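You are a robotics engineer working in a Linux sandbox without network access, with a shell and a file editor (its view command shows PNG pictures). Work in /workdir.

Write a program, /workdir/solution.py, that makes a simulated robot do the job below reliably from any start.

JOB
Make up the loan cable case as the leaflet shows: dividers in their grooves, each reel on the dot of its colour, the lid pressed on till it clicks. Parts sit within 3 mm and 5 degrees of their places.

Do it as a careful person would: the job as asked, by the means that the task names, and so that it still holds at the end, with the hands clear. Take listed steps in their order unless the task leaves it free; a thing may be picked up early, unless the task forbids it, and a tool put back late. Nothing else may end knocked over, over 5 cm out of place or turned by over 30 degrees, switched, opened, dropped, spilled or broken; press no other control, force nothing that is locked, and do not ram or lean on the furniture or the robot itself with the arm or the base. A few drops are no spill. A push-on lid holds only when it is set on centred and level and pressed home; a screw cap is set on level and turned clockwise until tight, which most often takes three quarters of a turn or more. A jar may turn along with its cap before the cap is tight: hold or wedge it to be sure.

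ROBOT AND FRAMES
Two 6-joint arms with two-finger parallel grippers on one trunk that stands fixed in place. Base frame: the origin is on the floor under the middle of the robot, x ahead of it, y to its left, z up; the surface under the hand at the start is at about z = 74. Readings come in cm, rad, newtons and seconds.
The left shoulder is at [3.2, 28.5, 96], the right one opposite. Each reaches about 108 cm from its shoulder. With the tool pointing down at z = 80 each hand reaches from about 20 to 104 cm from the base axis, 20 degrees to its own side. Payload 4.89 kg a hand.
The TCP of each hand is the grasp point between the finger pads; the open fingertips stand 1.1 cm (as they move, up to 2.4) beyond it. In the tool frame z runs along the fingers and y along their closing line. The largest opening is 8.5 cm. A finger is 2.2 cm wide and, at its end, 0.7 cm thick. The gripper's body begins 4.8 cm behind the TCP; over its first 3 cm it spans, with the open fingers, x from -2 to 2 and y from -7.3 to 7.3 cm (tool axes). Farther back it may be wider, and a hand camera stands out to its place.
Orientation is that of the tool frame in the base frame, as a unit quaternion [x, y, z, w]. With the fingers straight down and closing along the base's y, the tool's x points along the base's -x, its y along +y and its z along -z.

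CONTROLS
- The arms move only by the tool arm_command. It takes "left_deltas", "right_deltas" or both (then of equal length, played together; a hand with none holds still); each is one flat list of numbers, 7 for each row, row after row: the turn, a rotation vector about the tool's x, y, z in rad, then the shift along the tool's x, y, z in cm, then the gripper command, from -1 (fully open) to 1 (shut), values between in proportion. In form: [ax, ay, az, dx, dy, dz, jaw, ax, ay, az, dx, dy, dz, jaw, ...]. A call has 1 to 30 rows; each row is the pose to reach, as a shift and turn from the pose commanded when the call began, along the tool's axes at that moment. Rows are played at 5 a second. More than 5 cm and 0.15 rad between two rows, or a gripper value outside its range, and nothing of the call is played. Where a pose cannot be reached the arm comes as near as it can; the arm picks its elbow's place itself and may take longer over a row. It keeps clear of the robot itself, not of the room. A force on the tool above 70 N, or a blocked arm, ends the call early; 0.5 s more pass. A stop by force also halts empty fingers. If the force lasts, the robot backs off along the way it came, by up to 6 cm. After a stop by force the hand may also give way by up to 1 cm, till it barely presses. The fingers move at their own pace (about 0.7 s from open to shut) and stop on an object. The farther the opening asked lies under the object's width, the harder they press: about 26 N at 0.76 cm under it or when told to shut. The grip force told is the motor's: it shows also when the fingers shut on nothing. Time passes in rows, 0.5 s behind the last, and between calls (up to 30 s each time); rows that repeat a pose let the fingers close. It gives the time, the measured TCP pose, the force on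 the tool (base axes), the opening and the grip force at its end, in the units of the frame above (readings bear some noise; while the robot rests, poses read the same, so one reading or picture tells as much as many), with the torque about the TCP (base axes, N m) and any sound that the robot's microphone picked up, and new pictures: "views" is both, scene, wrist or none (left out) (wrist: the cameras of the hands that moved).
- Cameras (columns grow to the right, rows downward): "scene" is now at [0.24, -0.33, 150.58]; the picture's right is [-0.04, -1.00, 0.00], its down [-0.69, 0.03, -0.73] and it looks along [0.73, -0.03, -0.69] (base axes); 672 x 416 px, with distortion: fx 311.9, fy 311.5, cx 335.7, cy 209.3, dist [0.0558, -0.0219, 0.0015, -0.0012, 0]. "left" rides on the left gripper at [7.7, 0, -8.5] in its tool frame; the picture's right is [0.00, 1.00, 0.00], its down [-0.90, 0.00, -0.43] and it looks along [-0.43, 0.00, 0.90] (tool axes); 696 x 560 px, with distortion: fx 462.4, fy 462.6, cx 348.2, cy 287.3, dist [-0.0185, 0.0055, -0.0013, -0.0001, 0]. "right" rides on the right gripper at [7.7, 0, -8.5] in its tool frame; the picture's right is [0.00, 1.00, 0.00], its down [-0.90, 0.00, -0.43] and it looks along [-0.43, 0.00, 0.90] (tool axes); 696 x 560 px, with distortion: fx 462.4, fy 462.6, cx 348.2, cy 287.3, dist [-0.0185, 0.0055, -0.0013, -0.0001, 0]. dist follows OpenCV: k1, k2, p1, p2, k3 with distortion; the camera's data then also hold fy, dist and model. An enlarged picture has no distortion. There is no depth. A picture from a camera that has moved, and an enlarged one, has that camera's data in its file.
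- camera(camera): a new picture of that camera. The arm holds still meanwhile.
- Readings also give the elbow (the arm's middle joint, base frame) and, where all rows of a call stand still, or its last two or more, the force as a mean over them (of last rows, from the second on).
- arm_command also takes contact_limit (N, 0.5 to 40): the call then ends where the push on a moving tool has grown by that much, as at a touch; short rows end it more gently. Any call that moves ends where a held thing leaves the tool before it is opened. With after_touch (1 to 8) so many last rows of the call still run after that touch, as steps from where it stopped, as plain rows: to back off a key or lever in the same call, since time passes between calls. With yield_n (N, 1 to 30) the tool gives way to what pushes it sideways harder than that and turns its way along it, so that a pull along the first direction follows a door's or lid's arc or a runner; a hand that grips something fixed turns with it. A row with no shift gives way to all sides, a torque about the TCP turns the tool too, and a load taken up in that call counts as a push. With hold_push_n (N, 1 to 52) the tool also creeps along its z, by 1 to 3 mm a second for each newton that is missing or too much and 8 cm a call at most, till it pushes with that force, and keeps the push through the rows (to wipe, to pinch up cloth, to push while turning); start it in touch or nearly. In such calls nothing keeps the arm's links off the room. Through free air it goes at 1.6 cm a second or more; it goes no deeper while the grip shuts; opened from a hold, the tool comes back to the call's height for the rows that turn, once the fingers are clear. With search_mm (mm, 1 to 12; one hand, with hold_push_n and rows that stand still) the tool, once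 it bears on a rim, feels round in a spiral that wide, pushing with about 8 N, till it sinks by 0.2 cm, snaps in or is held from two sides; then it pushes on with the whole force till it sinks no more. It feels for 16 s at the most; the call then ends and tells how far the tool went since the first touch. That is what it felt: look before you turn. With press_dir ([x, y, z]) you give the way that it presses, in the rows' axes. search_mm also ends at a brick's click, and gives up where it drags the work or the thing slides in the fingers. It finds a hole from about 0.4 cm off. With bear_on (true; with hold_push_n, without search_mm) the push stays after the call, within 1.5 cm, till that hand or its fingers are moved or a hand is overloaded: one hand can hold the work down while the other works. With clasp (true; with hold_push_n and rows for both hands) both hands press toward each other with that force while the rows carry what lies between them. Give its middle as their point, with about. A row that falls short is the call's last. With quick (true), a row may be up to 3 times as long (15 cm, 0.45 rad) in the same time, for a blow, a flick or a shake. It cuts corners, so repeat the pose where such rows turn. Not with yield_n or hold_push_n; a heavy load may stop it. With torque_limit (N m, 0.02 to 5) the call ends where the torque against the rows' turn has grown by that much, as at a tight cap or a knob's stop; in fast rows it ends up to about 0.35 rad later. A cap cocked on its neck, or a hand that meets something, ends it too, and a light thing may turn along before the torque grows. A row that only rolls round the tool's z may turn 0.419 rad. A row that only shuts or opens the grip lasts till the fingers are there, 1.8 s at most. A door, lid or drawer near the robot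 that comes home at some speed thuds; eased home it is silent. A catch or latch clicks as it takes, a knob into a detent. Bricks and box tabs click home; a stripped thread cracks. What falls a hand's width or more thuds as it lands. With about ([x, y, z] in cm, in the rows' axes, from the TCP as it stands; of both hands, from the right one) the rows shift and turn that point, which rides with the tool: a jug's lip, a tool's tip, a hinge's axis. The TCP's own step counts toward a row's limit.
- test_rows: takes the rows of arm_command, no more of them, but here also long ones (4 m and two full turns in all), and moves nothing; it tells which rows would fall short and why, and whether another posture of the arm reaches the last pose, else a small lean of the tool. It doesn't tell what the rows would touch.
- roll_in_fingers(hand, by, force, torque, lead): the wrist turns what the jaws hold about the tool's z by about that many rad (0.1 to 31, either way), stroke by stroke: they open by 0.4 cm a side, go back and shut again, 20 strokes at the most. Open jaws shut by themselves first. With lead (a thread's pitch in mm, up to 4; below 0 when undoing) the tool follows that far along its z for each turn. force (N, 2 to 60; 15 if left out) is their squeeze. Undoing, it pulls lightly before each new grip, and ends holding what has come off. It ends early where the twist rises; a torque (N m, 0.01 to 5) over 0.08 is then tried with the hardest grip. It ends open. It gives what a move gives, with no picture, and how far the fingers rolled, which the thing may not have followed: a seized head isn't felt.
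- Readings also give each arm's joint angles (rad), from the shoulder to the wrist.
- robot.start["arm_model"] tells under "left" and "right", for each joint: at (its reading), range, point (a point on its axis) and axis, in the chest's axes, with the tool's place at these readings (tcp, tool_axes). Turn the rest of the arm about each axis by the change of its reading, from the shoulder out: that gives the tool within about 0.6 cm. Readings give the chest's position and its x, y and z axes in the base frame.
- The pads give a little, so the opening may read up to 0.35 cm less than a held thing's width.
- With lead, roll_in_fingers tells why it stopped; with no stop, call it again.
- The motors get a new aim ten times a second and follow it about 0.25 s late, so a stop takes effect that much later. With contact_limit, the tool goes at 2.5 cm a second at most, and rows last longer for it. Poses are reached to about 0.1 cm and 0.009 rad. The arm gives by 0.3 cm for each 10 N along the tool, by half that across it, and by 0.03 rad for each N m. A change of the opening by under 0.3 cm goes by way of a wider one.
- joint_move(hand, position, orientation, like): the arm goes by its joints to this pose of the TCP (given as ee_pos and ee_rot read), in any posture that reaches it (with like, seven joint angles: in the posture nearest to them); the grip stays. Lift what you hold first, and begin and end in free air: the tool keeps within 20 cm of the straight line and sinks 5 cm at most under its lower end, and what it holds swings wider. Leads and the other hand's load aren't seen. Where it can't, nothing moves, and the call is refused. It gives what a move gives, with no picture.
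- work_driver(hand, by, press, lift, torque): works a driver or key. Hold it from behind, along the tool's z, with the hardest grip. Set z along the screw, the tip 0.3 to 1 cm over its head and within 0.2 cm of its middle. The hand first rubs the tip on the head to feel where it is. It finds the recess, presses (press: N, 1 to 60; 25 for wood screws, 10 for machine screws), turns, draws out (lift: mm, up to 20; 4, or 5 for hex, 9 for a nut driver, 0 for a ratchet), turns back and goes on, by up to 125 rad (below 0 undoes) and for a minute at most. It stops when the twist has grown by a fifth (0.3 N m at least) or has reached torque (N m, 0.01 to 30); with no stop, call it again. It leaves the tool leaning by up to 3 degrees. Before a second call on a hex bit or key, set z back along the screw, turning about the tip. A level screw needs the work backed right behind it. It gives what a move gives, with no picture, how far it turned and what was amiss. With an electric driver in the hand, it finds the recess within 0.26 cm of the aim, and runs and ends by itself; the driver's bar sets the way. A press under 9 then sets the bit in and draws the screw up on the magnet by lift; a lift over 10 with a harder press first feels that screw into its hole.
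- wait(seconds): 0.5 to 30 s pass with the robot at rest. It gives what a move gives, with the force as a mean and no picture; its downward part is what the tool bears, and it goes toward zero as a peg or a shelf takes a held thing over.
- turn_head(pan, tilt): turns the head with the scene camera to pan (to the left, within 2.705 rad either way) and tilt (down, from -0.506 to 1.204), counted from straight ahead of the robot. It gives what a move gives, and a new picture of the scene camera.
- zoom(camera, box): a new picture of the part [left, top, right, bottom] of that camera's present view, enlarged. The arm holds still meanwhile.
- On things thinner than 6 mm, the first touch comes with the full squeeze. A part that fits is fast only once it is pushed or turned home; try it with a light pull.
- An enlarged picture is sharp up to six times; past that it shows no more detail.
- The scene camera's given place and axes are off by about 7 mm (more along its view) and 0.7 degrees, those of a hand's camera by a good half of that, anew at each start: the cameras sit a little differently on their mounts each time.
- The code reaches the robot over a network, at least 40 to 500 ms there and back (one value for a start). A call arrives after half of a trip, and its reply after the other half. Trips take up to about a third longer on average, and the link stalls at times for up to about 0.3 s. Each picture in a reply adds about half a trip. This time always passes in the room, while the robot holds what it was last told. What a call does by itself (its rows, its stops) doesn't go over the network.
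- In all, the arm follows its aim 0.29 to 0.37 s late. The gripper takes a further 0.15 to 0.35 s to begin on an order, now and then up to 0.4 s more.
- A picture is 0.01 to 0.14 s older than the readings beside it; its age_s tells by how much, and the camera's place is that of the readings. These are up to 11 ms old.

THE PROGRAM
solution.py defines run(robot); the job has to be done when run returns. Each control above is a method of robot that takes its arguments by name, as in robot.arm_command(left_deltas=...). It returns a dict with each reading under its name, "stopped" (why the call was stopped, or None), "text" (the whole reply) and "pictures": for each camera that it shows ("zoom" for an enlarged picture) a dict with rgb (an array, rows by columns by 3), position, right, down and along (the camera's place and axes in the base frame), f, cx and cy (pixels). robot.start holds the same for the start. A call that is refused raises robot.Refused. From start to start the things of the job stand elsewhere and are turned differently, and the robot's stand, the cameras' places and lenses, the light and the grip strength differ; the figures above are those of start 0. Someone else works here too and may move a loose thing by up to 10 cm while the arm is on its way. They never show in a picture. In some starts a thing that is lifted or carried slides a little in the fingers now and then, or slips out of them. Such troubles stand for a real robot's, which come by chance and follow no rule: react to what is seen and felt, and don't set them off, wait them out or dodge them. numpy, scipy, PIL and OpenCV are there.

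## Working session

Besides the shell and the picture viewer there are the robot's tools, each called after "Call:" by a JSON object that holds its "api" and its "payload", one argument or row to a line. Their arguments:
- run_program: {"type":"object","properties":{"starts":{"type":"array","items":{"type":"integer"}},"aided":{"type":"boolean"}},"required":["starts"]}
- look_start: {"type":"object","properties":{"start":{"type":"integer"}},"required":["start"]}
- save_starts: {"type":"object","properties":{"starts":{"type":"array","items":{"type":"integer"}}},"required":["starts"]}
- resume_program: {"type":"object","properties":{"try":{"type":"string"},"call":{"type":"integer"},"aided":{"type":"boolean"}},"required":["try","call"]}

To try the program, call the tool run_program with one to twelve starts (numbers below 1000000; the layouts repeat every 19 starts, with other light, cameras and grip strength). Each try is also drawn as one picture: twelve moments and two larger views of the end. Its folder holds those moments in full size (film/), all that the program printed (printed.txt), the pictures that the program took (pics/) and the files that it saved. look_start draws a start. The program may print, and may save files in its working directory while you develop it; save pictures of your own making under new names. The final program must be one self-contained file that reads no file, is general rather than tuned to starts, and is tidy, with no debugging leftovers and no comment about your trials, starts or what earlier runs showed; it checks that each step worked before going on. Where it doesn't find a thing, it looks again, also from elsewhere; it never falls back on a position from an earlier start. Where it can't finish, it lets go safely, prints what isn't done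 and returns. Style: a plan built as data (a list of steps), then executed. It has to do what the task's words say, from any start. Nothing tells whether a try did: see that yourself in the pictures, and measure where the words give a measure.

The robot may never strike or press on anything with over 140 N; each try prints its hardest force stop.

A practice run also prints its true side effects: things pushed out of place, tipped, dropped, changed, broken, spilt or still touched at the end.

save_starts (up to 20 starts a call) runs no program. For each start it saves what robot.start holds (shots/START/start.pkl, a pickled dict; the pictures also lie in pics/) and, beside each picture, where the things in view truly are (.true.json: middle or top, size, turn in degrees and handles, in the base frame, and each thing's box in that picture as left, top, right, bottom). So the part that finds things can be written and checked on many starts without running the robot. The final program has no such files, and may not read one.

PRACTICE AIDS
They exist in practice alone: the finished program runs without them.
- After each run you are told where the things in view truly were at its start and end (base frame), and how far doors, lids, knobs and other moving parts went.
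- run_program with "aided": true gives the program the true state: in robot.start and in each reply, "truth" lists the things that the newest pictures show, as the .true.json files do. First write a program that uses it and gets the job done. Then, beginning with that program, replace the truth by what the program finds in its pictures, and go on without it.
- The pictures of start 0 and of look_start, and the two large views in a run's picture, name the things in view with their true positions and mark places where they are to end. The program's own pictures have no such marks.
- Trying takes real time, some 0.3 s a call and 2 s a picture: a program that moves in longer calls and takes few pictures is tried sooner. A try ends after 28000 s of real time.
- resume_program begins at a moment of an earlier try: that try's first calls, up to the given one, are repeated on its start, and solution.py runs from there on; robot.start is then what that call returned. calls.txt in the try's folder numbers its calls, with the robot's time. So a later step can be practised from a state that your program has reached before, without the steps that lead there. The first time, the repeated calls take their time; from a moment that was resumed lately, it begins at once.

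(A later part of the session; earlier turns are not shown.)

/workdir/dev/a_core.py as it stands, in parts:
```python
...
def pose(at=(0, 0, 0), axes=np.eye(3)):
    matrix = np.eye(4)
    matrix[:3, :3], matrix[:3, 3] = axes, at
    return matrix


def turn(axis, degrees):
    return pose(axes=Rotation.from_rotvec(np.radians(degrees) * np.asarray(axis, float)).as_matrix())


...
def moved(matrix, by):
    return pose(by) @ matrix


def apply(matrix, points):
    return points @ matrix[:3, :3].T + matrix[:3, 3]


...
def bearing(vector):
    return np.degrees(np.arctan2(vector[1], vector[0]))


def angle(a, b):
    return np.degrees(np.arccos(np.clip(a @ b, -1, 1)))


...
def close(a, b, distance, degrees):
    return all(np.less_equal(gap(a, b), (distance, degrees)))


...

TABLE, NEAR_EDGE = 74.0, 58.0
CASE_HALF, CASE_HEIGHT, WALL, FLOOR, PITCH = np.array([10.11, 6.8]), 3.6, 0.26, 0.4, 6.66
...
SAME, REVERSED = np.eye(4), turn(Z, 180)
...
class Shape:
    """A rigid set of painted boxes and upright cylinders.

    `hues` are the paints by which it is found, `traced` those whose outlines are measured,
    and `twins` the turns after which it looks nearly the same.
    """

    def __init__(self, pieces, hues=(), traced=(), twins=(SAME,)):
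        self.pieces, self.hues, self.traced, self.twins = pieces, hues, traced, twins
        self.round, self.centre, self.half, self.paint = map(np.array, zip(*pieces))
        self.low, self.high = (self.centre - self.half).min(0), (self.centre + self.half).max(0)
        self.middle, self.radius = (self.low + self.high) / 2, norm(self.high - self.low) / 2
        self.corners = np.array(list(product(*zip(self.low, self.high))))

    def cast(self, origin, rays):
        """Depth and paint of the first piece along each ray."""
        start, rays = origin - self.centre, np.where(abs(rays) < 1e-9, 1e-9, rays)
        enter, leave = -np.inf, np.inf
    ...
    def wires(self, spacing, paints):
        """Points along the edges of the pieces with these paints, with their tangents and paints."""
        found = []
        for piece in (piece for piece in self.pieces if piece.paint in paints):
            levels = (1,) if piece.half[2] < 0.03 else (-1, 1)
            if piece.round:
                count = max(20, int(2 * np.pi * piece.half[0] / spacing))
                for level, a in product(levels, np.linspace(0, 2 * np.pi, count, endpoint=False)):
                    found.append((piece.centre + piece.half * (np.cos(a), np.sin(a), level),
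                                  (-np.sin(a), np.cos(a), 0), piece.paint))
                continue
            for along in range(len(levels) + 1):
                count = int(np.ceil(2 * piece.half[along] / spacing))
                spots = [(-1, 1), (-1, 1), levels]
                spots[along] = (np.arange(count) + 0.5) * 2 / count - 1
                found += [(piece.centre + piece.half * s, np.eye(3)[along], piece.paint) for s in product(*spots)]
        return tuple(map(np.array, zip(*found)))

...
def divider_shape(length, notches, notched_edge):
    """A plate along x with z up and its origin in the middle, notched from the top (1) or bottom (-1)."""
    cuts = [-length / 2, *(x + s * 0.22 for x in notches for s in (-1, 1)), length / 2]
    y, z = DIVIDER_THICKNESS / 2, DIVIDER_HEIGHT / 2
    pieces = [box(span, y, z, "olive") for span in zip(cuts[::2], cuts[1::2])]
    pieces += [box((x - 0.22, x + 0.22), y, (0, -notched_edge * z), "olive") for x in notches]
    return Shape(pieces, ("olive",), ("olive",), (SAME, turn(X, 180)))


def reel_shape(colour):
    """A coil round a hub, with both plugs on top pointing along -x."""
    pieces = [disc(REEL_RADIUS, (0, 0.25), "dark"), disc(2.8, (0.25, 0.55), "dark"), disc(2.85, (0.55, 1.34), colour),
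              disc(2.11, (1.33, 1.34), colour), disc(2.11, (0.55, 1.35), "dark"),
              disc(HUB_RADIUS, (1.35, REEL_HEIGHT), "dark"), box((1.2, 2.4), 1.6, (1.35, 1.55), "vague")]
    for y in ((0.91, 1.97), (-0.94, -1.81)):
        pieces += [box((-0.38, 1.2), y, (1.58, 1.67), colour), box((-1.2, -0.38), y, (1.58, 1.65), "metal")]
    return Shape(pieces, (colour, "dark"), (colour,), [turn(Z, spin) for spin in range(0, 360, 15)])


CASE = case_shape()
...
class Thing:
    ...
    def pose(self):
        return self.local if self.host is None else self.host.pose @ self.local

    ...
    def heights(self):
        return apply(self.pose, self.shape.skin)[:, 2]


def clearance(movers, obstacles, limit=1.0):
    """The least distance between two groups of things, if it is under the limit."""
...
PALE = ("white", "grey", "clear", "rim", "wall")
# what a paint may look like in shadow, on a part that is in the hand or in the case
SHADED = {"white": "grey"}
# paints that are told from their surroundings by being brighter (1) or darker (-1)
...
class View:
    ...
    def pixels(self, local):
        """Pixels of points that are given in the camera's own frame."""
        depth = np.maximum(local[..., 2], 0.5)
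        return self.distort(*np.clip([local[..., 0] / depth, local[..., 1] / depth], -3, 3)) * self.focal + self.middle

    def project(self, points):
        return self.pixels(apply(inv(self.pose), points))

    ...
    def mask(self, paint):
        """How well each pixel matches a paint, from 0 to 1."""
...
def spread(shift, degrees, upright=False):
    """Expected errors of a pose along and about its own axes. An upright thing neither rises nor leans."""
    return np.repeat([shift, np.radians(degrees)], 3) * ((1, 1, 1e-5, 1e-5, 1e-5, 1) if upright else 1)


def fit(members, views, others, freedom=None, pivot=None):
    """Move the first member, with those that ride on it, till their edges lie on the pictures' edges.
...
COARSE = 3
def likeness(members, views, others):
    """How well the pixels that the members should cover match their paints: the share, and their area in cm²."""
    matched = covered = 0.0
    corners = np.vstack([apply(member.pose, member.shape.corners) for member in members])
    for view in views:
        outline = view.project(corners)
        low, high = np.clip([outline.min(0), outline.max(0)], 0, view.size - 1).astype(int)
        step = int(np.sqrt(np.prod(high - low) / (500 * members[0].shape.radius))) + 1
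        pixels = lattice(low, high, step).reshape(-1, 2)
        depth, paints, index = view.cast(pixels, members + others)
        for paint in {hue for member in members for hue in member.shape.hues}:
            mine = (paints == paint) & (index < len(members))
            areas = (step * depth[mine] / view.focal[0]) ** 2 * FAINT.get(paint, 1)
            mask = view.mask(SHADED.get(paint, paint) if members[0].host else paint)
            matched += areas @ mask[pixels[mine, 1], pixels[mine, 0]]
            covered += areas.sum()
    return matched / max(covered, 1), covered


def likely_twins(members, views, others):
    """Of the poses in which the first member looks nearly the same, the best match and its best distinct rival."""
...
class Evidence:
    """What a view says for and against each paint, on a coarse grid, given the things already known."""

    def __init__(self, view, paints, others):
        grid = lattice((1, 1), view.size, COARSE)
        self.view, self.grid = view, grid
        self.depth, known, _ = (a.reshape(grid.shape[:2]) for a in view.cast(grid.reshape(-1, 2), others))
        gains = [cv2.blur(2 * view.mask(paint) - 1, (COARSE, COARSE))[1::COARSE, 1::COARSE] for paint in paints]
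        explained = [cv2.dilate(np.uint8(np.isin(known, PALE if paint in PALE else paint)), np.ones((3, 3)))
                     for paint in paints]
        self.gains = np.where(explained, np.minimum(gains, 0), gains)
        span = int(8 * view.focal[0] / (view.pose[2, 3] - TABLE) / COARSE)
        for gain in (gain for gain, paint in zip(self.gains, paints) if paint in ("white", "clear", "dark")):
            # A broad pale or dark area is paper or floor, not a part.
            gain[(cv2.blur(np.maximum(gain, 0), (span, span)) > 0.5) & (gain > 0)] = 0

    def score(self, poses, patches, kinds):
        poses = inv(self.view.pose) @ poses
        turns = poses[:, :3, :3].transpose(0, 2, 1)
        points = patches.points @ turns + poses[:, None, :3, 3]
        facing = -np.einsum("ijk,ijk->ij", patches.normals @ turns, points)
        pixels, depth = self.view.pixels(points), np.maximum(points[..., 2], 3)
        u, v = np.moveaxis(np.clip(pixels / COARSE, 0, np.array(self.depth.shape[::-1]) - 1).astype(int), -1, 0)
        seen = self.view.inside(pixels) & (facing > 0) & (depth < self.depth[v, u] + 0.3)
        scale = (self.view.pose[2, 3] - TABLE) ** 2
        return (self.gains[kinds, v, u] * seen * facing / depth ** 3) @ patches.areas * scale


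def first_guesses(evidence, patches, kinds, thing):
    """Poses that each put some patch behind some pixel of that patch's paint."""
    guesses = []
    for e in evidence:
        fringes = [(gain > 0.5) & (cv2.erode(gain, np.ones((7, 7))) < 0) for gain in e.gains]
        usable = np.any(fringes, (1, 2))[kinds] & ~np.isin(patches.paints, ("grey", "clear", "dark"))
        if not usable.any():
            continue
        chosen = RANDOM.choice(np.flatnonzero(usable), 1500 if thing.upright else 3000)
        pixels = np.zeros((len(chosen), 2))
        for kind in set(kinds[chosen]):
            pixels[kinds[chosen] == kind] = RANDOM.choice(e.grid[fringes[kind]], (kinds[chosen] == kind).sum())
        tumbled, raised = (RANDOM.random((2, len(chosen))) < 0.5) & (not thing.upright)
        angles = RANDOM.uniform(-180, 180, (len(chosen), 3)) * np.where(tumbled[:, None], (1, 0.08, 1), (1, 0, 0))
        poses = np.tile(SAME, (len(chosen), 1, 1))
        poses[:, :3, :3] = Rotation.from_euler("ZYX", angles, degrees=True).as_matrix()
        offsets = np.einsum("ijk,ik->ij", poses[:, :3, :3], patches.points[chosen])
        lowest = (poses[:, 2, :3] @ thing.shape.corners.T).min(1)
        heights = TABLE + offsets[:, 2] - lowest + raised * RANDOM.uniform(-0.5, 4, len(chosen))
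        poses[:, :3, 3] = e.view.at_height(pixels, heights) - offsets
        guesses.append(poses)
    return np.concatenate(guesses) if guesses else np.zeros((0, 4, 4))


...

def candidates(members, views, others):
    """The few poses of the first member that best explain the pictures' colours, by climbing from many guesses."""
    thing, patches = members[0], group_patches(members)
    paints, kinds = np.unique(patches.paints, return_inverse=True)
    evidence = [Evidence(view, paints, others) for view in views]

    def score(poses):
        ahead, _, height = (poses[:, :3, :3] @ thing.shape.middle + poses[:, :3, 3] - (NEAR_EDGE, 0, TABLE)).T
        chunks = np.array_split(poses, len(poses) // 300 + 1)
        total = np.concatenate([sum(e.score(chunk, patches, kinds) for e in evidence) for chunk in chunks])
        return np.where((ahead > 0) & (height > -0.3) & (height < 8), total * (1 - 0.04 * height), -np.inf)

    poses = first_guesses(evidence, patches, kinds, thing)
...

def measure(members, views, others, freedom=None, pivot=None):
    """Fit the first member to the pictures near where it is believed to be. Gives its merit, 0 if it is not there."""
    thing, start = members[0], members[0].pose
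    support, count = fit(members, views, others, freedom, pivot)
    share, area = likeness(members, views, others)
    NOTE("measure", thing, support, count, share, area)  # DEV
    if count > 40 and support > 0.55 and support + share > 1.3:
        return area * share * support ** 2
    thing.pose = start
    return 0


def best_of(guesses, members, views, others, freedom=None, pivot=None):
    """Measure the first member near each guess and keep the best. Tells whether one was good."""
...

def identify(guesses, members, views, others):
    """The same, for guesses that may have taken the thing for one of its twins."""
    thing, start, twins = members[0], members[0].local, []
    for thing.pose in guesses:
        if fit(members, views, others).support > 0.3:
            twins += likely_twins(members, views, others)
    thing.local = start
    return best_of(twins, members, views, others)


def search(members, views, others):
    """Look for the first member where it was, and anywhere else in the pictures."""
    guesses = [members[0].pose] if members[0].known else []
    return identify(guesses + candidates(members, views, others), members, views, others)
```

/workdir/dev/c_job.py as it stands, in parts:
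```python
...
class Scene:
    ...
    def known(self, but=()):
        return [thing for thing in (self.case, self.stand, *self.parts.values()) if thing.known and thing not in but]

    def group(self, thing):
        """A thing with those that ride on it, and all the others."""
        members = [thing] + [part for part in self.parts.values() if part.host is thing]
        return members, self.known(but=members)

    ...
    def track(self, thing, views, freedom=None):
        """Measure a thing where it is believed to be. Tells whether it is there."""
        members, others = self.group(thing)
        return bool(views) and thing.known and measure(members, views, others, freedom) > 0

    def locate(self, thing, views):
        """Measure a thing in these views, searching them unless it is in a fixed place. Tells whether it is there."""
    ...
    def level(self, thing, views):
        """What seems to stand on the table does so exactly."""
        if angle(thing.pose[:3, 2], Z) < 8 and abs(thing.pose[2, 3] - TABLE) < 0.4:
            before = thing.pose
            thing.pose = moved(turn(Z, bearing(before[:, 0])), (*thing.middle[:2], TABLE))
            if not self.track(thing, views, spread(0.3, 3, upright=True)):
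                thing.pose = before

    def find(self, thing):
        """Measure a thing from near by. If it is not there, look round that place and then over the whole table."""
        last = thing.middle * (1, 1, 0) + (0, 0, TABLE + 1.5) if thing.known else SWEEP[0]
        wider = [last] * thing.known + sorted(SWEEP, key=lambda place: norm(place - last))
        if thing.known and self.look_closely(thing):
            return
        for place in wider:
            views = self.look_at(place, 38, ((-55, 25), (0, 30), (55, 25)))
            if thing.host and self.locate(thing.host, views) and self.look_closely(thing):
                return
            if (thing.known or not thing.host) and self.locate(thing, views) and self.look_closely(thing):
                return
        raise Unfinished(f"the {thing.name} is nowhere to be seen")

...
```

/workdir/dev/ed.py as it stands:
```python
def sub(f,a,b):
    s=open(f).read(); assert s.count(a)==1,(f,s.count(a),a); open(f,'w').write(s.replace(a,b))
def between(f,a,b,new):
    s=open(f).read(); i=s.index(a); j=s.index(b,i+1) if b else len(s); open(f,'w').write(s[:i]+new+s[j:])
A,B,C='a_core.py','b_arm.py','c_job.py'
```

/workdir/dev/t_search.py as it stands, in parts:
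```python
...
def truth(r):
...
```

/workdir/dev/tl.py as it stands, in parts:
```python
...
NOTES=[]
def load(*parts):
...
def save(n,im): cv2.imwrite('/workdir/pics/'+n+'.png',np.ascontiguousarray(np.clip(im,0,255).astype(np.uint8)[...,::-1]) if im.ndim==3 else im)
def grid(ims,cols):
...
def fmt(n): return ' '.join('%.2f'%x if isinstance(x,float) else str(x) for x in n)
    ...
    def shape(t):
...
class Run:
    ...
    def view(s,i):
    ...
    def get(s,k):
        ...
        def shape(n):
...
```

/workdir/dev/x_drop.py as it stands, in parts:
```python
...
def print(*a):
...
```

View /workdir/pics/d.png

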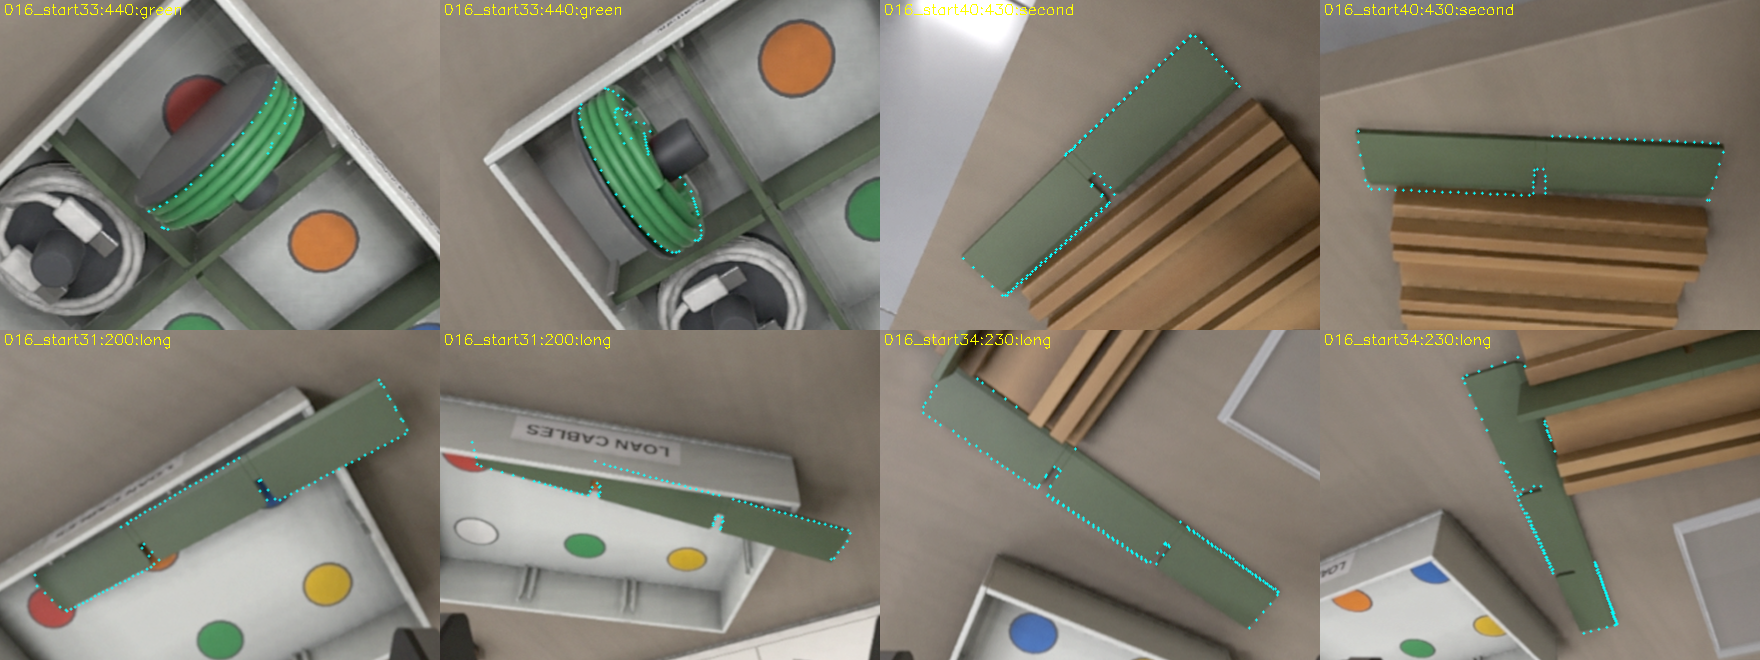

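```bash
cd /workdir/dev && mkdir -p bak && cp a_core.py b_arm.py c_job.py bak/ && cat > /tmp/e.py <<'EOF'
from ed import *
sub(A,'''    `hues` are the paints by which it is found, `traced` those whose outlines are measured,
    and `twins` the turns after which it looks nearly the same.
    """

    def __init__(self, pieces, hues=(), traced=(), twins=(SAME,)):
        self.pieces, self.hues, self.traced, self.twins = pieces, hues, traced, twins
''','''    `hues` are the paints by which it is found and `traced` those whose outlines are measured. It looks nearly
    the same after its `twins` turns, a fit may miss its pose by its `doubts`, and it lies flat in its `rests`.
    """

    def __init__(self, pieces, hues=(), traced=(), twins=(SAME,), doubts=(), rests=(SAME,)):
        self.pieces, self.hues, self.traced = pieces, hues, traced
        self.twins, self.doubts, self.rests = twins, doubts, rests
''')
sub(A,'''    return Shape(pieces, ("olive",), ("olive",), (SAME, turn(X, 180)))
''','''    rolls = [turn(X, side + roll) for side in (0, 180) for roll in range(-45, 46, 15)]
    return Shape(pieces, ("olive",), ("olive",), (SAME, turn(X, 180)), rolls,
                 [moved(turn(X, roll), y * Z) for roll in (90, -90)])
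''')
sub(A,'SHADED = {"white": "grey"}','SHADED = {"white": "grey", "olive": "dark"}')
sub(A,'''            mask = view.mask(SHADED.get(paint, paint) if members[0].host else paint)
            matched += areas @ mask[pixels[mine, 1], pixels[mine, 0]]
''','''            looks = {paint, SHADED.get(paint, paint) if members[0].host else paint}
            matched += areas @ np.max([view.mask(look)[pixels[mine, 1], pixels[mine, 0]] for look in looks], 0)
''')
between(A,'''        gains = [cv2.blur(2 * view.mask(paint)''','''    def score(self, poses, patches''','''        self.gains = np.array([self.gain(paint, known) for paint in paints])

    def votes(self, paint):
        return cv2.blur(2 * self.view.mask(paint) - 1, (COARSE, COARSE))[1::COARSE, 1::COARSE]

    def gain(self, paint, known):
        gain = self.votes(paint)
        explained = cv2.dilate(np.uint8(np.isin(known, PALE if paint in PALE else paint)), np.ones((3, 3))) > 0
        gain[explained] = np.minimum(gain[explained], 0)
        if paint in ("white", "clear", "dark"):
            # A broad pale or dark area is paper or floor, not a part.
            span = int(8 * self.view.focal[0] / (self.view.pose[2, 3] - TABLE) / COARSE)
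            broad = np.uint8(cv2.blur(np.maximum(gain, 0), (span, span)) > 0.5)
            gain[(cv2.dilate(broad, np.ones((span // 3, span // 3))) > 0) & (gain > 0)] = 0
        if paint == "white":
            # In the case white looks like the case itself, so there it counts for a little.
            gain[explained] = np.minimum(self.votes("grey")[explained], 0.3)
        return gain

''')
sub(A,'fringes = [(gain > 0.5) &','fringes = [(gain > 0.25) &')
sub(A,'''def measure(members, views, others, freedom=None, pivot=None):
''','''def borne(thing, others):
    """Whether a thing neither sinks into the table nor floats."""
    height = thing.heights().min() - TABLE
    return height > -0.5 and (height < 0.6 or clearance([thing], others, 0.7) < 0.7)


def measure(members, views, others, freedom=None, pivot=None):
''')
sub(A,'''    if count > 40 and support > 0.55 and support + share > 1.3:
''','''    if count > 40 and support > 0.55 and support + share > 1.3 and (thing.host or borne(thing, others)):
''')
between(A,'def search(members',None,'''def level(members, views, others):
    """What seems to lie flat on the table, or on the case's floor, does so exactly."""
    thing, found = members[0], members[0].pose
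    floor = TABLE + FLOOR * any((abs(apply(inv(other.pose), thing.middle)[:2]) < CASE_HALF).all()
                                for other in others if other.shape is CASE)
    for rest in thing.shape.rests:
        base = found @ inv(rest)
        if angle(base[:3, 2], Z) < 20 and abs(base[2, 3] - floor) < 0.4:
            merit = measure(members, views, others)
            base = moved(turn(Z, bearing(base[:, 0])), (*base[:2, 3], floor))
            thing.pose = base @ rest
            if measure(members, views, others, spread(0.3, 3, upright=True), base) <= 0.85 * merit:
                thing.pose = found


def search(members, views, others):
    """Look for the first member where it was, and anywhere else in the pictures. Tells whether it was found."""
    thing = members[0]
    guesses = [thing.pose] if thing.known else []
    if not identify(guesses + candidates(members, views, others), members, views, others):
        return False
    best_of([thing.pose @ doubt for doubt in thing.shape.doubts], members, views, others)
    if not thing.upright:
        level(members, views, others)
    return True
''')
between(C,'''        members, others = self.group(thing)
        found = search(''','''    def find(self, thing):''','''        members, others = self.group(thing)
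        return search(members, views, others)

''')
EOF
PYTHONPATH=. python /tmp/e.py && time python t_search.py '016_*' '015_start2[147]' '013_start[04]'
```

```text
118 searches, 12 bad, cpu 2.0
016_start31#61 long divider seen 3/3 tilt 90 was 1 now 0 err -1.00 dtilt 0
016_start31#105 long divider seen 3/3 tilt 90 was 1 now 1 err 0.09 dtilt 7
016_start34#62 long divider seen 3/3 tilt 90 was 1 now 1 err 0.24 dtilt -12
016_start35#171 white reel seen 3/3 tilt 30 was 1 now 0 err -1.00 dtilt 0
016_start35#193 white reel seen 3/3 tilt 30 was 0 now 0 err -1.00 dtilt 0
016_start35#233 white reel seen 3/3 tilt 30 was 1 now 0 err -1.00 dtilt 0
016_start35#283 white reel seen 3/3 tilt 30 was 1 now 0 err -1.00 dtilt 0
016_start35#307 white reel seen 3/3 tilt 30 was 0 now 0 err -1.00 dtilt 0
016_start35#315 white reel seen 0/3 tilt 30 was 1 now 1 err 71.24 dtilt 112
016_start37#142 second short divider seen 3/3 tilt 0 was 0 now 0 err -1.00 dtilt 0
016_start37#147 second short divider seen 3/3 tilt 0 was 0 now 0 err -1.00 dtilt 0
016_start37#152 second short divider seen 3/3 tilt 0 was 0 now 0 err -1.00 dtilt 0
real	2m3.917s
user	3m58.902s
sys	0m4.861s
```

```bash
cd /workdir/dev && cat > t_one.py <<'EOF'
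# t_one.py RUN:K ... : verbose search
from tl import *
import t_search as T
G=T.G; globals().update(G)
ims=[]
for a in sys.argv[1:]:
    run,k=a.split(':'); R=Run(G,run); members,views,others,r=R.get(int(k)); t=T.truth(r); m=members[0]
    print('==',a,m.name,t['centre'],t['tilt'],t['yaw'])
    cs=candidates(members,views,others)
    for c in cs: print('  cand',apply(c,m.shape.middle),'tilt %.0f yaw %.0f'%(angle(c[:3,2],Z),bearing(c[:,0])))
    NOTES.clear()
    G['NOTE']=lambda tag,th,*a: print('   m',th.middle,'tilt %.0f yaw %.0f'%(angle(th.pose[:3,2],Z),bearing(th.pose[:,0])),fmt(a))
    print(identify(([m.pose] if m.known else [])+cs,members,views,others))
    for v in views:
        c=v.project(np.array(t['centre'])); im=np.clip(v.rgb*110/v.balance,0,255).astype(np.uint8)
        ims.append(cv2.resize(cv2.getRectSubPix(im,(240,200),tuple(map(float,c))),None,fx=2,fy=2,interpolation=cv2.INTER_CUBIC))
save('d',grid(ims,3))
EOF
python t_one.py 016_start35:171 016_start35:233 016_start35:315 016_start31:61
```

```text
== 016_start35:171 white reel [87.2, -8.1, 77.0] 30 -71.0
  cand [87.21 -7.88 77.02] tilt 24 yaw 128
  cand [86.97 -9.17 77.11] tilt 35 yaw -146
  cand [87.11 -8.23 77.87] tilt 48 yaw -120
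  cand [85.81  2.46 75.25] tilt 15 yaw -152
  cand [88.3 -9.3 75.9] tilt 116 yaw -28
  cand [111.43 -22.26  74.68] tilt 50 yaw 35
  cand [108.06 -20.31  77.  ] tilt 98 yaw -70
  cand [109.89 -20.39  76.39] tilt 53 yaw 35
   m [110.52 -18.9   73.4 ] tilt 51 yaw 100 0.69 169.78 0.70 20.68
   m [110.52 -18.76  73.38] tilt 53 yaw -153 0.72 166.11 0.68 20.69
   m [87.17 -8.09 77.13] tilt 29 yaw -71 0.91 424.76 0.71 38.23
   m [87.17 -8.09 77.13] tilt 29 yaw 41 0.71 325.03 0.64 36.18
   m [87.   -7.89 78.82] tilt 46 yaw -71 0.41 240.24 0.40 44.73
   m [87.33 -7.83 78.61] tilt 36 yaw -11 0.39 252.78 0.42 46.71
   m [88.04 -9.92 75.52] tilt 107 yaw 153 0.34 75.51 0.43 22.10
   m [ 88.08 -10.07  75.39] tilt 106 yaw -60 0.33 80.04 0.44 21.94
   m [110.84 -21.66  75.13] tilt 55 yaw 179 0.27 140.20 0.72 34.62
   m [110.89 -21.82  75.71] tilt 49 yaw 143 0.32 155.65 0.75 36.53
True
== 016_start35:233 white reel [87.2, -8.1, 77.0] 30 -71.0
  cand [87.13 -8.66 77.53] tilt 16 yaw -138
  cand [87.17 -8.72 77.64] tilt 8 yaw -129
  cand [87.28 -8.79 76.94] tilt 31 yaw -126
  cand [107.79 -19.8   77.12] tilt 108 yaw -58
  cand [110.73 -21.64  75.33] tilt 67 yaw 16
  cand [108.69 -19.85  77.49] tilt 67 yaw 33
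  cand [110.63 -21.48  75.48] tilt 31 yaw 25
   m [110.69 -17.21  73.22] tilt 51 yaw 116 0.62 145.71 0.68 20.91
   m [110.66 -17.18  73.19] tilt 52 yaw -169 0.67 146.54 0.66 20.68
   m [87.35 -8.42 77.15] tilt 20 yaw -75 0.55 285.85 0.61 41.93
   m [87.19 -8.43 77.43] tilt 22 yaw -14 0.36 193.82 0.52 43.20
   m [87.35 -8.42 77.22] tilt 18 yaw -75 0.55 292.39 0.60 42.47
   m [87.24 -8.39 77.72] tilt 22 yaw -30 0.38 216.01 0.52 43.96
   m [108.65 -20.63  76.64] tilt 114 yaw -106 0.33 108.88 0.69 24.07
   m [108.42 -20.34  76.51] tilt 113 yaw 122 0.28 83.85 0.74 23.72
   m [110.69 -21.79  75.47] tilt 69 yaw 137 0.28 93.42 0.73 25.50
   m [110.59 -21.77  75.38] tilt 69 yaw -135 0.26 94.46 0.71 26.15
   m [108.56 -19.38  77.88] tilt 59 yaw 141 0.29 116.59 0.73 28.43
   m [107.96 -18.99  78.28] tilt 64 yaw -154 0.27 107.92 0.64 28.52
False
== 016_start35:315 white reel [87.2, -8.1, 77.0] 30 -71.0
  cand [ 76.73 -79.92  75.61] tilt 158 yaw 134
  cand [ 76.88 -80.47  75.88] tilt 168 yaw -123
  cand [ 75.64 -77.87  77.33] tilt 156 yaw 109
  cand [ 77.1  -80.21  77.08] tilt 156 yaw -170
   m [ 76.47 -79.27  75.35] tilt 142 yaw 124 0.59 46.31 0.75 6.76
   m [ 76.89 -79.24  75.36] tilt 141 yaw -2 0.50 47.95 0.71 7.13
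   m [ 75.2  -77.25  76.97] tilt 142 yaw 57 0.57 45.34 0.74 7.25
   m [ 75.29 -77.26  76.96] tilt 142 yaw 170 0.53 48.87 0.71 7.42
True
== 016_start31:61 long divider [81.1, 6.3, 76.6] 90 -119.0
  cand [81.53  6.64 75.8 ] tilt 133 yaw -122
  cand [81.28  6.77 76.4 ] tilt 117 yaw -121
  cand [81.6   7.07 76.31] tilt 106 yaw -123
  cand [78.75  0.78 75.18] tilt 76 yaw 64
   m [81.26  6.28 76.06] tilt 57 yaw -119 0.78 479.58 0.90 115.26
   m [81.27  6.28 76.05] tilt 123 yaw -119 0.67 406.96 0.88 114.90
   m [81.23  6.27 76.11] tilt 67 yaw -119 0.76 551.86 0.89 117.45
   m [81.25  6.31 76.1 ] tilt 113 yaw -119 0.68 481.76 0.88 117.30
   m [81.22  6.28 76.12] tilt 68 yaw -119 0.75 550.78 0.89 117.68
   m [81.25  6.31 76.1 ] tilt 112 yaw -119 0.68 481.72 0.88 117.33
   m [77.83  0.58 75.36] tilt 100 yaw 60 0.67 234.83 0.79 81.54
   m [77.88  0.6  75.3 ] tilt 80 yaw 61 0.58 194.85 0.80 80.09
False
```

View /workdir/pics/d.png

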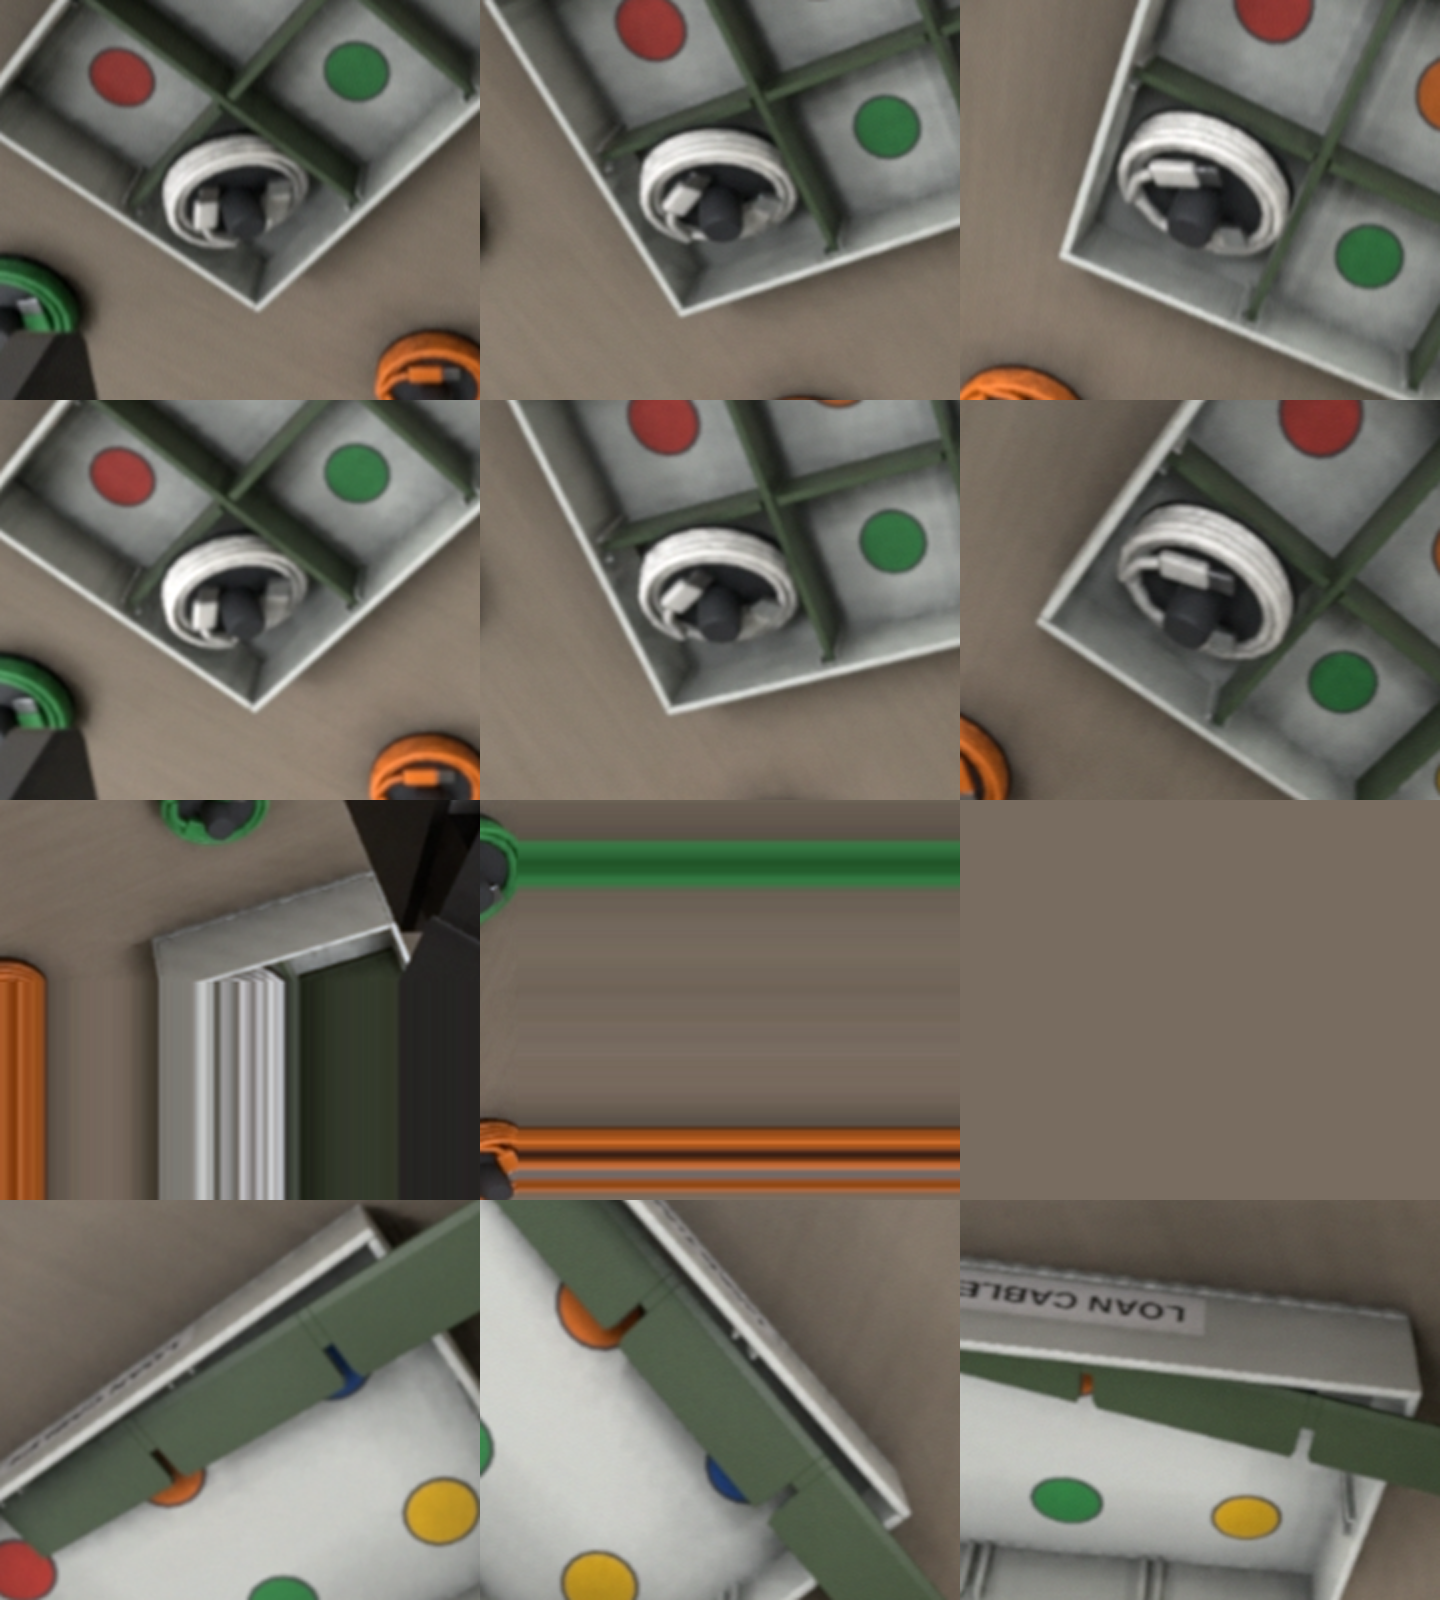

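```bash
cd /workdir/dev && cat > /tmp/e.py <<'EOF'
from ed import *
sub(A,'twins=(SAME,), doubts=(), rests','twins=(SAME,), doubts=(SAME,), rests')
sub(A,'''    return Shape(pieces, (colour, "dark"), (colour,), [turn(Z, spin) for spin in range(0, 360, 15)])
''','''    leans = [moved(turn(axis, 12), Z) @ pose(-Z) for axis in (X, -X, Y, -Y)]
    return Shape(pieces, (colour, "dark"), (colour,), [turn(Z, spin) for spin in range(0, 360, 15)], [SAME, *leans])
''')
sub(A,'TABLE, NEAR_EDGE = 74.0, 58.0','TABLE, NEAR_EDGE, TABLE_HALF = 74.0, 58.0, 66.0')
sub(A,'''        ahead, _, height = (poses[:, :3, :3] @ thing.shape.middle + poses[:, :3, 3] - (NEAR_EDGE, 0, TABLE)).T
''','''        ahead, aside, height = (poses[:, :3, :3] @ thing.shape.middle + poses[:, :3, 3] - (NEAR_EDGE, 0, TABLE)).T
''')
sub(A,'''        return np.where((ahead > 0) & (height > -0.3) & (height < 8), total * (1 - 0.04 * height), -np.inf)
''','''        on_table = (ahead > 0) & (abs(aside) < TABLE_HALF) & (height > -0.3) & (height < 8)
        return np.where(on_table, total * (1 - 0.04 * height), -np.inf)
''')
between(A,'''    found = []
    for i in np.argsort(-scores):''','def borne(','''    return leaders(poses, scores, 0.5)


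''')
sub(A,'''def candidates(members, views, others):
''','''def leaders(poses, scores, share):
    """The distinct poses that score more than this share of the best, the best first."""
    found = []
    for i in np.argsort(scores)[::-1]:
        if scores[i] > max(share * max(scores), 0) and not any(close(poses[i], other, 0.7, 12) for other in found):
            found.append(poses[i])
    return found


def candidates(members, views, others):
''')
between(A,'def identify(','def level(','''def rough_fits(guesses, members, views, others):
    """The best few poses near these guesses, which may have taken the thing for one of its twins."""
    thing, start, poses, scores = members[0], members[0].local, [], []
    for thing.pose in guesses:
        if fit(members, views, others).support > 0.3:
            for thing.pose in likely_twins(members, views, others):
                scores.append(np.prod(fit(members, views, others)))
                poses.append(thing.pose)
    thing.local = start
    return leaders(poses, scores, 0.6)[:3]


''')
between(A,'''    if not identify(guesses''',None,'''    rough = rough_fits(guesses + candidates(members, views, others), members, views, others)
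    found = best_of([near @ doubt for near in rough for doubt in thing.shape.doubts], members, views, others)
    if found and not thing.upright:
        level(members, views, others)
    return found
''')
EOF
PYTHONPATH=. python /tmp/e.py && grep -n "identify" *.py | grep -v "^old\|^t_" ; time python t_search.py '016_*' '015_start2[147]' '013_start[04]'
```

```text
118 searches, 9 bad, cpu 3.0
016_start31#83 long divider seen 3/3 tilt 90 was 1 now 1 err 0.09 dtilt 7
016_start31#105 long divider seen 3/3 tilt 90 was 1 now 1 err 0.09 dtilt 7
016_start35#148 white reel seen 2/2 tilt 30 was 0 now 0 err -1.00 dtilt 0
016_start35#171 white reel seen 3/3 tilt 30 was 1 now 0 err -1.00 dtilt 0
016_start35#233 white reel seen 3/3 tilt 30 was 1 now 0 err -1.00 dtilt 0
016_start35#283 white reel seen 3/3 tilt 30 was 1 now 0 err -1.00 dtilt 0
016_start37#142 second short divider seen 3/3 tilt 0 was 0 now 0 err -1.00 dtilt 0
016_start37#147 second short divider seen 3/3 tilt 0 was 0 now 0 err -1.00 dtilt 0
016_start37#152 second short divider seen 3/3 tilt 0 was 0 now 0 err -1.00 dtilt 0
real	3m1.622s
user	5m53.288s
sys	0m5.366s
```

```bash
cd /workdir/dev && cat > /tmp/e.py <<'EOF'
from ed import *
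sub(A,'''            gain[explained] = np.minimum(self.votes("grey")[explained], 0.3)
''','''            gain[explained] = np.maximum(np.minimum(self.votes("grey"), 0.3), 0.8 * self.votes(paint))[explained]
''')
EOF
PYTHONPATH=. python /tmp/e.py && cat > t_white.py <<'EOF'
import t_search as T
from t_search import *
if __name__=='__main__':
    jobs=[]
    for d in sorted(glob.glob('/workdir/runs/016_*')+glob.glob('/workdir/runs/015_*')):
        D=pickle.load(open(d+'/recs.pkl','rb'))
        for k,r in enumerate(D['recs']):
            if r['kind']=='search' and 'white' in r['members'][0]['name'] and truth(r) and (k%3==0 or 'start35' in d): jobs.append((d,k))
    with Pool(2) as p: res=p.map(one,jobs,1)
    bad=[x for x in res if (x[7] and (x[8]>.3 or abs(x[9])>7)) or (not x[7] and x[3]>1)]
    print(len(res),'searches,',len(bad),'bad, cpu %.1f'%np.mean([x[-1] for x in res]), sum('35' in x[0] and x[3]>1 for x in res))
    for x in bad: print('%s#%d %s seen %d/%d tilt %d was %d now %d err %.2f dtilt %.0f'%x[:-1])
EOF
time python t_white.py
```

```text
54 searches, 11 bad, cpu 2.9 18
015_start24#18 white reel seen 2/4 tilt 0 was 1 now 0 err -1.00 dtilt 0
015_start25#12 white reel seen 2/4 tilt 0 was 1 now 0 err -1.00 dtilt 0
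015_start26#12 white reel seen 2/4 tilt 0 was 1 now 0 err -1.00 dtilt 0
015_start29#12 white reel seen 2/4 tilt 0 was 1 now 0 err -1.00 dtilt 0
016_start31#12 white reel seen 2/4 tilt 0 was 1 now 0 err -1.00 dtilt 0
016_start34#15 white reel seen 2/4 tilt 0 was 1 now 0 err -1.00 dtilt 0
016_start35#18 white reel seen 2/4 tilt 0 was 1 now 0 err -1.00 dtilt 0
016_start35#212 white reel seen 3/3 tilt 30 was 1 now 0 err -1.00 dtilt 0
016_start35#343 white reel seen 0/1 tilt 30 was 1 now 1 err 34.49 dtilt 66
016_start39#12 white reel seen 2/4 tilt 0 was 1 now 0 err -1.00 dtilt 0
016_start42#12 white reel seen 2/4 tilt 0 was 1 now 0 err -1.00 dtilt 0
real	1m22.518s
user	2m39.404s
sys	0m3.044s
```

```bash
cd /workdir/dev && cat > /tmp/e.py <<'EOF'
from ed import *
sub(A,'''    """What a view says for and against each paint, on a coarse grid, given the things already known."""

    def __init__(self, view, paints, others):
''','''    """What a view says for and against each paint, on a coarse grid, given the things already known.

    White looks like the case itself, so it counts there only when a part is sought `in_case`.
    """

    def __init__(self, view, paints, others, in_case):
''')
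sub(A,'self.gain(paint, known) for','self.gain(paint, known, in_case) for')
sub(A,'def gain(self, paint, known):','def gain(self, paint, known, in_case):')
sub(A,'''        if paint == "white":
            # In the case white looks like the case itself, so there it counts for a little.
''','''        if paint == "white" and in_case:
''')
sub(A,'def candidates(members, views, others):','def candidates(members, views, others, in_case=False):')
sub(A,'Evidence(view, paints, others) for','Evidence(view, paints, others, in_case) for')
sub(A,'''    guesses = [thing.pose] if thing.known else []
    rough = rough_fits(guesses + candidates(members, views, others), members, views, others)
''','''    guesses = ([thing.pose] if thing.known else []) + candidates(members, views, others)
    if thing.known and "white" in thing.shape.hues:
        guesses += candidates(members, views, others, in_case=True)
    rough = rough_fits(guesses, members, views, others)
''')
EOF
PYTHONPATH=. python /tmp/e.py && python t_white.py; cat > /tmp/s.py <<'EOF'
import sys; sys.path.insert(0,'/workdir/dev')
from t_search import *
from collections import defaultdict
S=defaultdict(list)
for d in sorted(glob.glob('/workdir/runs/01[3-6]_*')):
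    D=pickle.load(open(d+'/recs.pkl','rb')); rs=D['recs']
    for k,r in enumerate(rs):
        if r['kind']=='search' and r['merit'] and (t:=truth(r)):
            ms=[q for q in rs[max(k-16,0):k] if q['kind']=='measure' and q['views']==r['views'] and q['members'][0]['name']==r['members'][0]['name'] and q['merit']]
            if not ms: continue
            b=max(ms,key=lambda q:q['merit']); n=r['members'][0]['name']; sh=Run.get.__wrapped__ if 0 else None
            e=norm(b['result'][0][:2,3]-t['centre'][:2])
            S[n.split()[-1] if 'white' not in n else 'white', e<1.6].append(b['result'][1]+b['result'][3])
for k,v in sorted(S.items()): print(k,len(v),np.round(sorted(v)[:12],2) if k[1] else np.round(sorted(v)[::-1],2))
EOF
python /tmp/s.py
```

```text
54 searches, 0 bad, cpu 4.3 18
('case', np.False_) 1 [1.41]
('case', np.True_) 1 [1.53]
('divider', np.True_) 64 [1.32 1.33 1.43 1.52 1.62 1.63 1.63 1.63 1.63 1.64 1.64 1.65]
('lid', np.True_) 67 [1.84 1.85 1.86 1.87 1.88 1.89 1.9  1.9  1.9  1.91 1.91 1.91]
('reel', np.True_) 363 [1.48 1.49 1.49 1.49 1.51 1.52 1.53 1.54 1.54 1.55 1.55 1.55]
('stand', np.True_) 34 [1.34 1.36 1.4  1.41 1.42 1.44 1.45 1.45 1.5  1.51 1.52 1.53]
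('white', np.False_) 23 [1.72 1.69 1.65 1.63 1.63 1.62 1.59 1.52 1.44 1.42 1.41 1.41 1.4  1.4  1.4  1.39 1.37 1.35 1.34 1.34 1.33 1.33 1.33]
('white', np.True_) 67 [1.66 1.67 1.67 1.67 1.68 1.69 1.69 1.7  1.71 1.72 1.72 1.73]
```

```bash
cd /workdir/dev && awk '$1>195 && $1<290' ../runs/016_start42/out.txt | grep -v "measure#" | cut -c1-210 | head -50
```

```text
 195.3     play#102 l 16  [81.91  4.14 82.5 ] yaw 19 [0. 0.] e [-1.4   4.64  0.19] 10.0 w 0.0 F [0.2, -0.1, -0.6]  
 195.3 >> Trying again: the left arm stopped short: it could not follow.
 198.2     play#104 l 3  [81.91  4.14 82.5 ] yaw 19 [0. 0.] e [0. 0. 0.] 0.0 w 1.6 F [0.1, 0.4, 1.1]  
 199.6     play#105 l 3  [81.78  4.2  86.45] yaw 19 [0. 0.] e [-0.13  0.05 -0.05] 0.0 w 1.6 F [-0.7, -0.6, 0.1]  
 204.6     play#106 l 16  [79.54  4.1  90.87] yaw -73 [ 0. -2.] e [-0.16 -0.    0.03] 0.3 w 8.53 F [-0.8, 0.2, 0.1]  
 210.0     play#109 l 16  [79.55  3.25 90.81] yaw 15 [-0. -0.] e [ 0.08 -0.09 -0.04] 0.2 w 8.53 F [-0.4, -0.1, -1.0]  
 214.6     play#112 l 12  [73.69  6.32 88.98] yaw -24 [  0. -28.] e [-0.    0.07 -0.09] 0.2 w 8.53 F [0.6, -0.2, -0.4]  
 215.8   SEARCH#73 first short divider True [30, 31, 32]
 215.8   LOCATE first short divider True err [ 0.01 -0.01 -0.03] yaw -0.6 tilt 99.9/99
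 215.8   pick first short divider left (np.float64(31.175473228942103), array([-0.17,  0.1 ,  0.  ])) [ 1.27 -2.45  0.  ] (2.6, 3.6, np.float64(8.424999999999997), True)
 215.8 >> Trying again: the left arm finds no way.
 222.2     play#116 l 14  [80.93  3.71 90.88] yaw -75 [-0. -1.] e [-0.05  0.03  0.06] 0.2 w 8.53 F [0.8, -0.1, 0.3]  
 227.6     play#119 l 16  [80.82  3.07 90.82] yaw 15 [ 0. -0.] e [ 0.03 -0.04 -0.  ] 0.5 w 8.53 F [-1.1, -0.3, -0.6]  
 232.4     play#122 l 13  [75.39  6.53 89.26] yaw -30 [ -0. -27.] e [ 0.01 -0.02  0.13] 0.4 w 8.53 F [-0.3, -0.5, 0.2]  
 233.6   SEARCH#78 first short divider True [33, 34, 35]
 233.6   LOCATE first short divider True err [-0.01 -0.    0.02] yaw -0.5 tilt 100.1/99
 233.6   pick first short divider left (np.float64(31.176567226780616), array([-0.18,  0.1 , -0.  ])) [ 1.27 -2.45  0.  ] (2.6, 3.6, np.float64(8.424999999999997), True)
 233.6 >> Trying again: the left arm finds no way.
 240.1     play#126 l 14  [81.08  3.12 90.71] yaw -78 [0. 2.] e [-0.04  0.07 -0.14] 0.3 w 8.53 F [0.2, 0.6, -0.2]  
 245.7     play#129 l 17  [80.65  3.05 90.95] yaw 16 [ 0. -1.] e [0.11 0.01 0.11] 0.1 w 8.53 F [0.0, 0.5, -0.6]  
 250.6     play#132 l 13  [75.34  6.42 89.23] yaw -30 [  0. -27.] e [-0.05 -0.03  0.03] 0.1 w 8.53 F [0.7, 0.0, -0.6]  
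 251.8   SEARCH#87 first short divider True [36, 37, 38]
 251.8   LOCATE first short divider True err [-0.02  0.01  0.06] yaw -0.6 tilt 100.1/99
 251.8   pick first short divider left (np.float64(31.136214282143914), array([-0.18,  0.1 ,  0.  ])) [ 1.27 -2.45  0.  ] (2.6, 3.6, np.float64(8.424999999999997), True)
 251.8 >> Trying again: the left arm finds no way.
 258.5     play#136 l 12  [80.84  3.47 90.72] yaw -71 [0. 0.] e [-0.13 -0.06 -0.13] 0.3 w 8.53 F [-0.3, 0.8, 0.0]  
 263.7     play#139 l 15  [80.67  3.15 90.9 ] yaw 13 [-0. -1.] e [0.12 0.06 0.06] 0.2 w 8.53 F [0.7, 1.0, -0.3]  
 268.5     play#142 l 13  [75.34  6.73 89.01] yaw -31 [  0. -28.] e [ 0.07  0.02 -0.07] 0.2 w 8.53 F [-0.9, -0.1, 0.3]  
 269.7   SEARCH#96 first short divider True [39, 40, 41]
 269.7   LOCATE first short divider True err [-0.01  0.    0.01] yaw -0.5 tilt 100.2/99
 269.7   pick first short divider right (np.float64(31.149652665581804), array([-0.18,  0.1 ,  0.  ])) [ 1.27 -2.45  0.  ] (2.6, 3.6, np.float64(8.424999999999997), True)
 275.2     play#145 l 12  [57.82 37.86 98.17] yaw 0 [0. 0.] e [-0.18 -0.14  0.17] 0.3 w 8.53 F [0.3, 0.2, -0.4]  
 279.7     play#146 r 15  [81.67  2.22 84.21] yaw 31 [-10.   6.] e [-0.19  0.05  0.1 ] 0.3 w 3.58 F [0.7, -0.1, 0.1]  
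 282.4     play#149 r 2  [81.57  2.34 82.22] yaw 32 [-10.   6.] e [ 0.04 -0.03 -0.  ] 0.4 w 3.58 F [0.4, 0.0, -0.7]  
 284.9     play#150 r 9 {'contact_limit': 3} [81.    2.53 79.52] yaw 32 [-10.   6.] e [-0.02 -0.13  0.09] 0.3 w 3.58 F [0.1, 0.2, 1.9]  
 286.7     play#151 r 3  [81.03  2.48 79.57] yaw 32 [-10.   6.] e [ 0.01 -0.18  0.14] 0.4 w 2.63 F [1.7, -0.8, 4.3]  
 288.2     play#152 r 4  [81.14  2.41 83.97] yaw 32 [-10.   6.] e [ 0.12 -0.25 -0.06] 0.3 w 2.63 F [1.3, -0.4, -0.4]  
```

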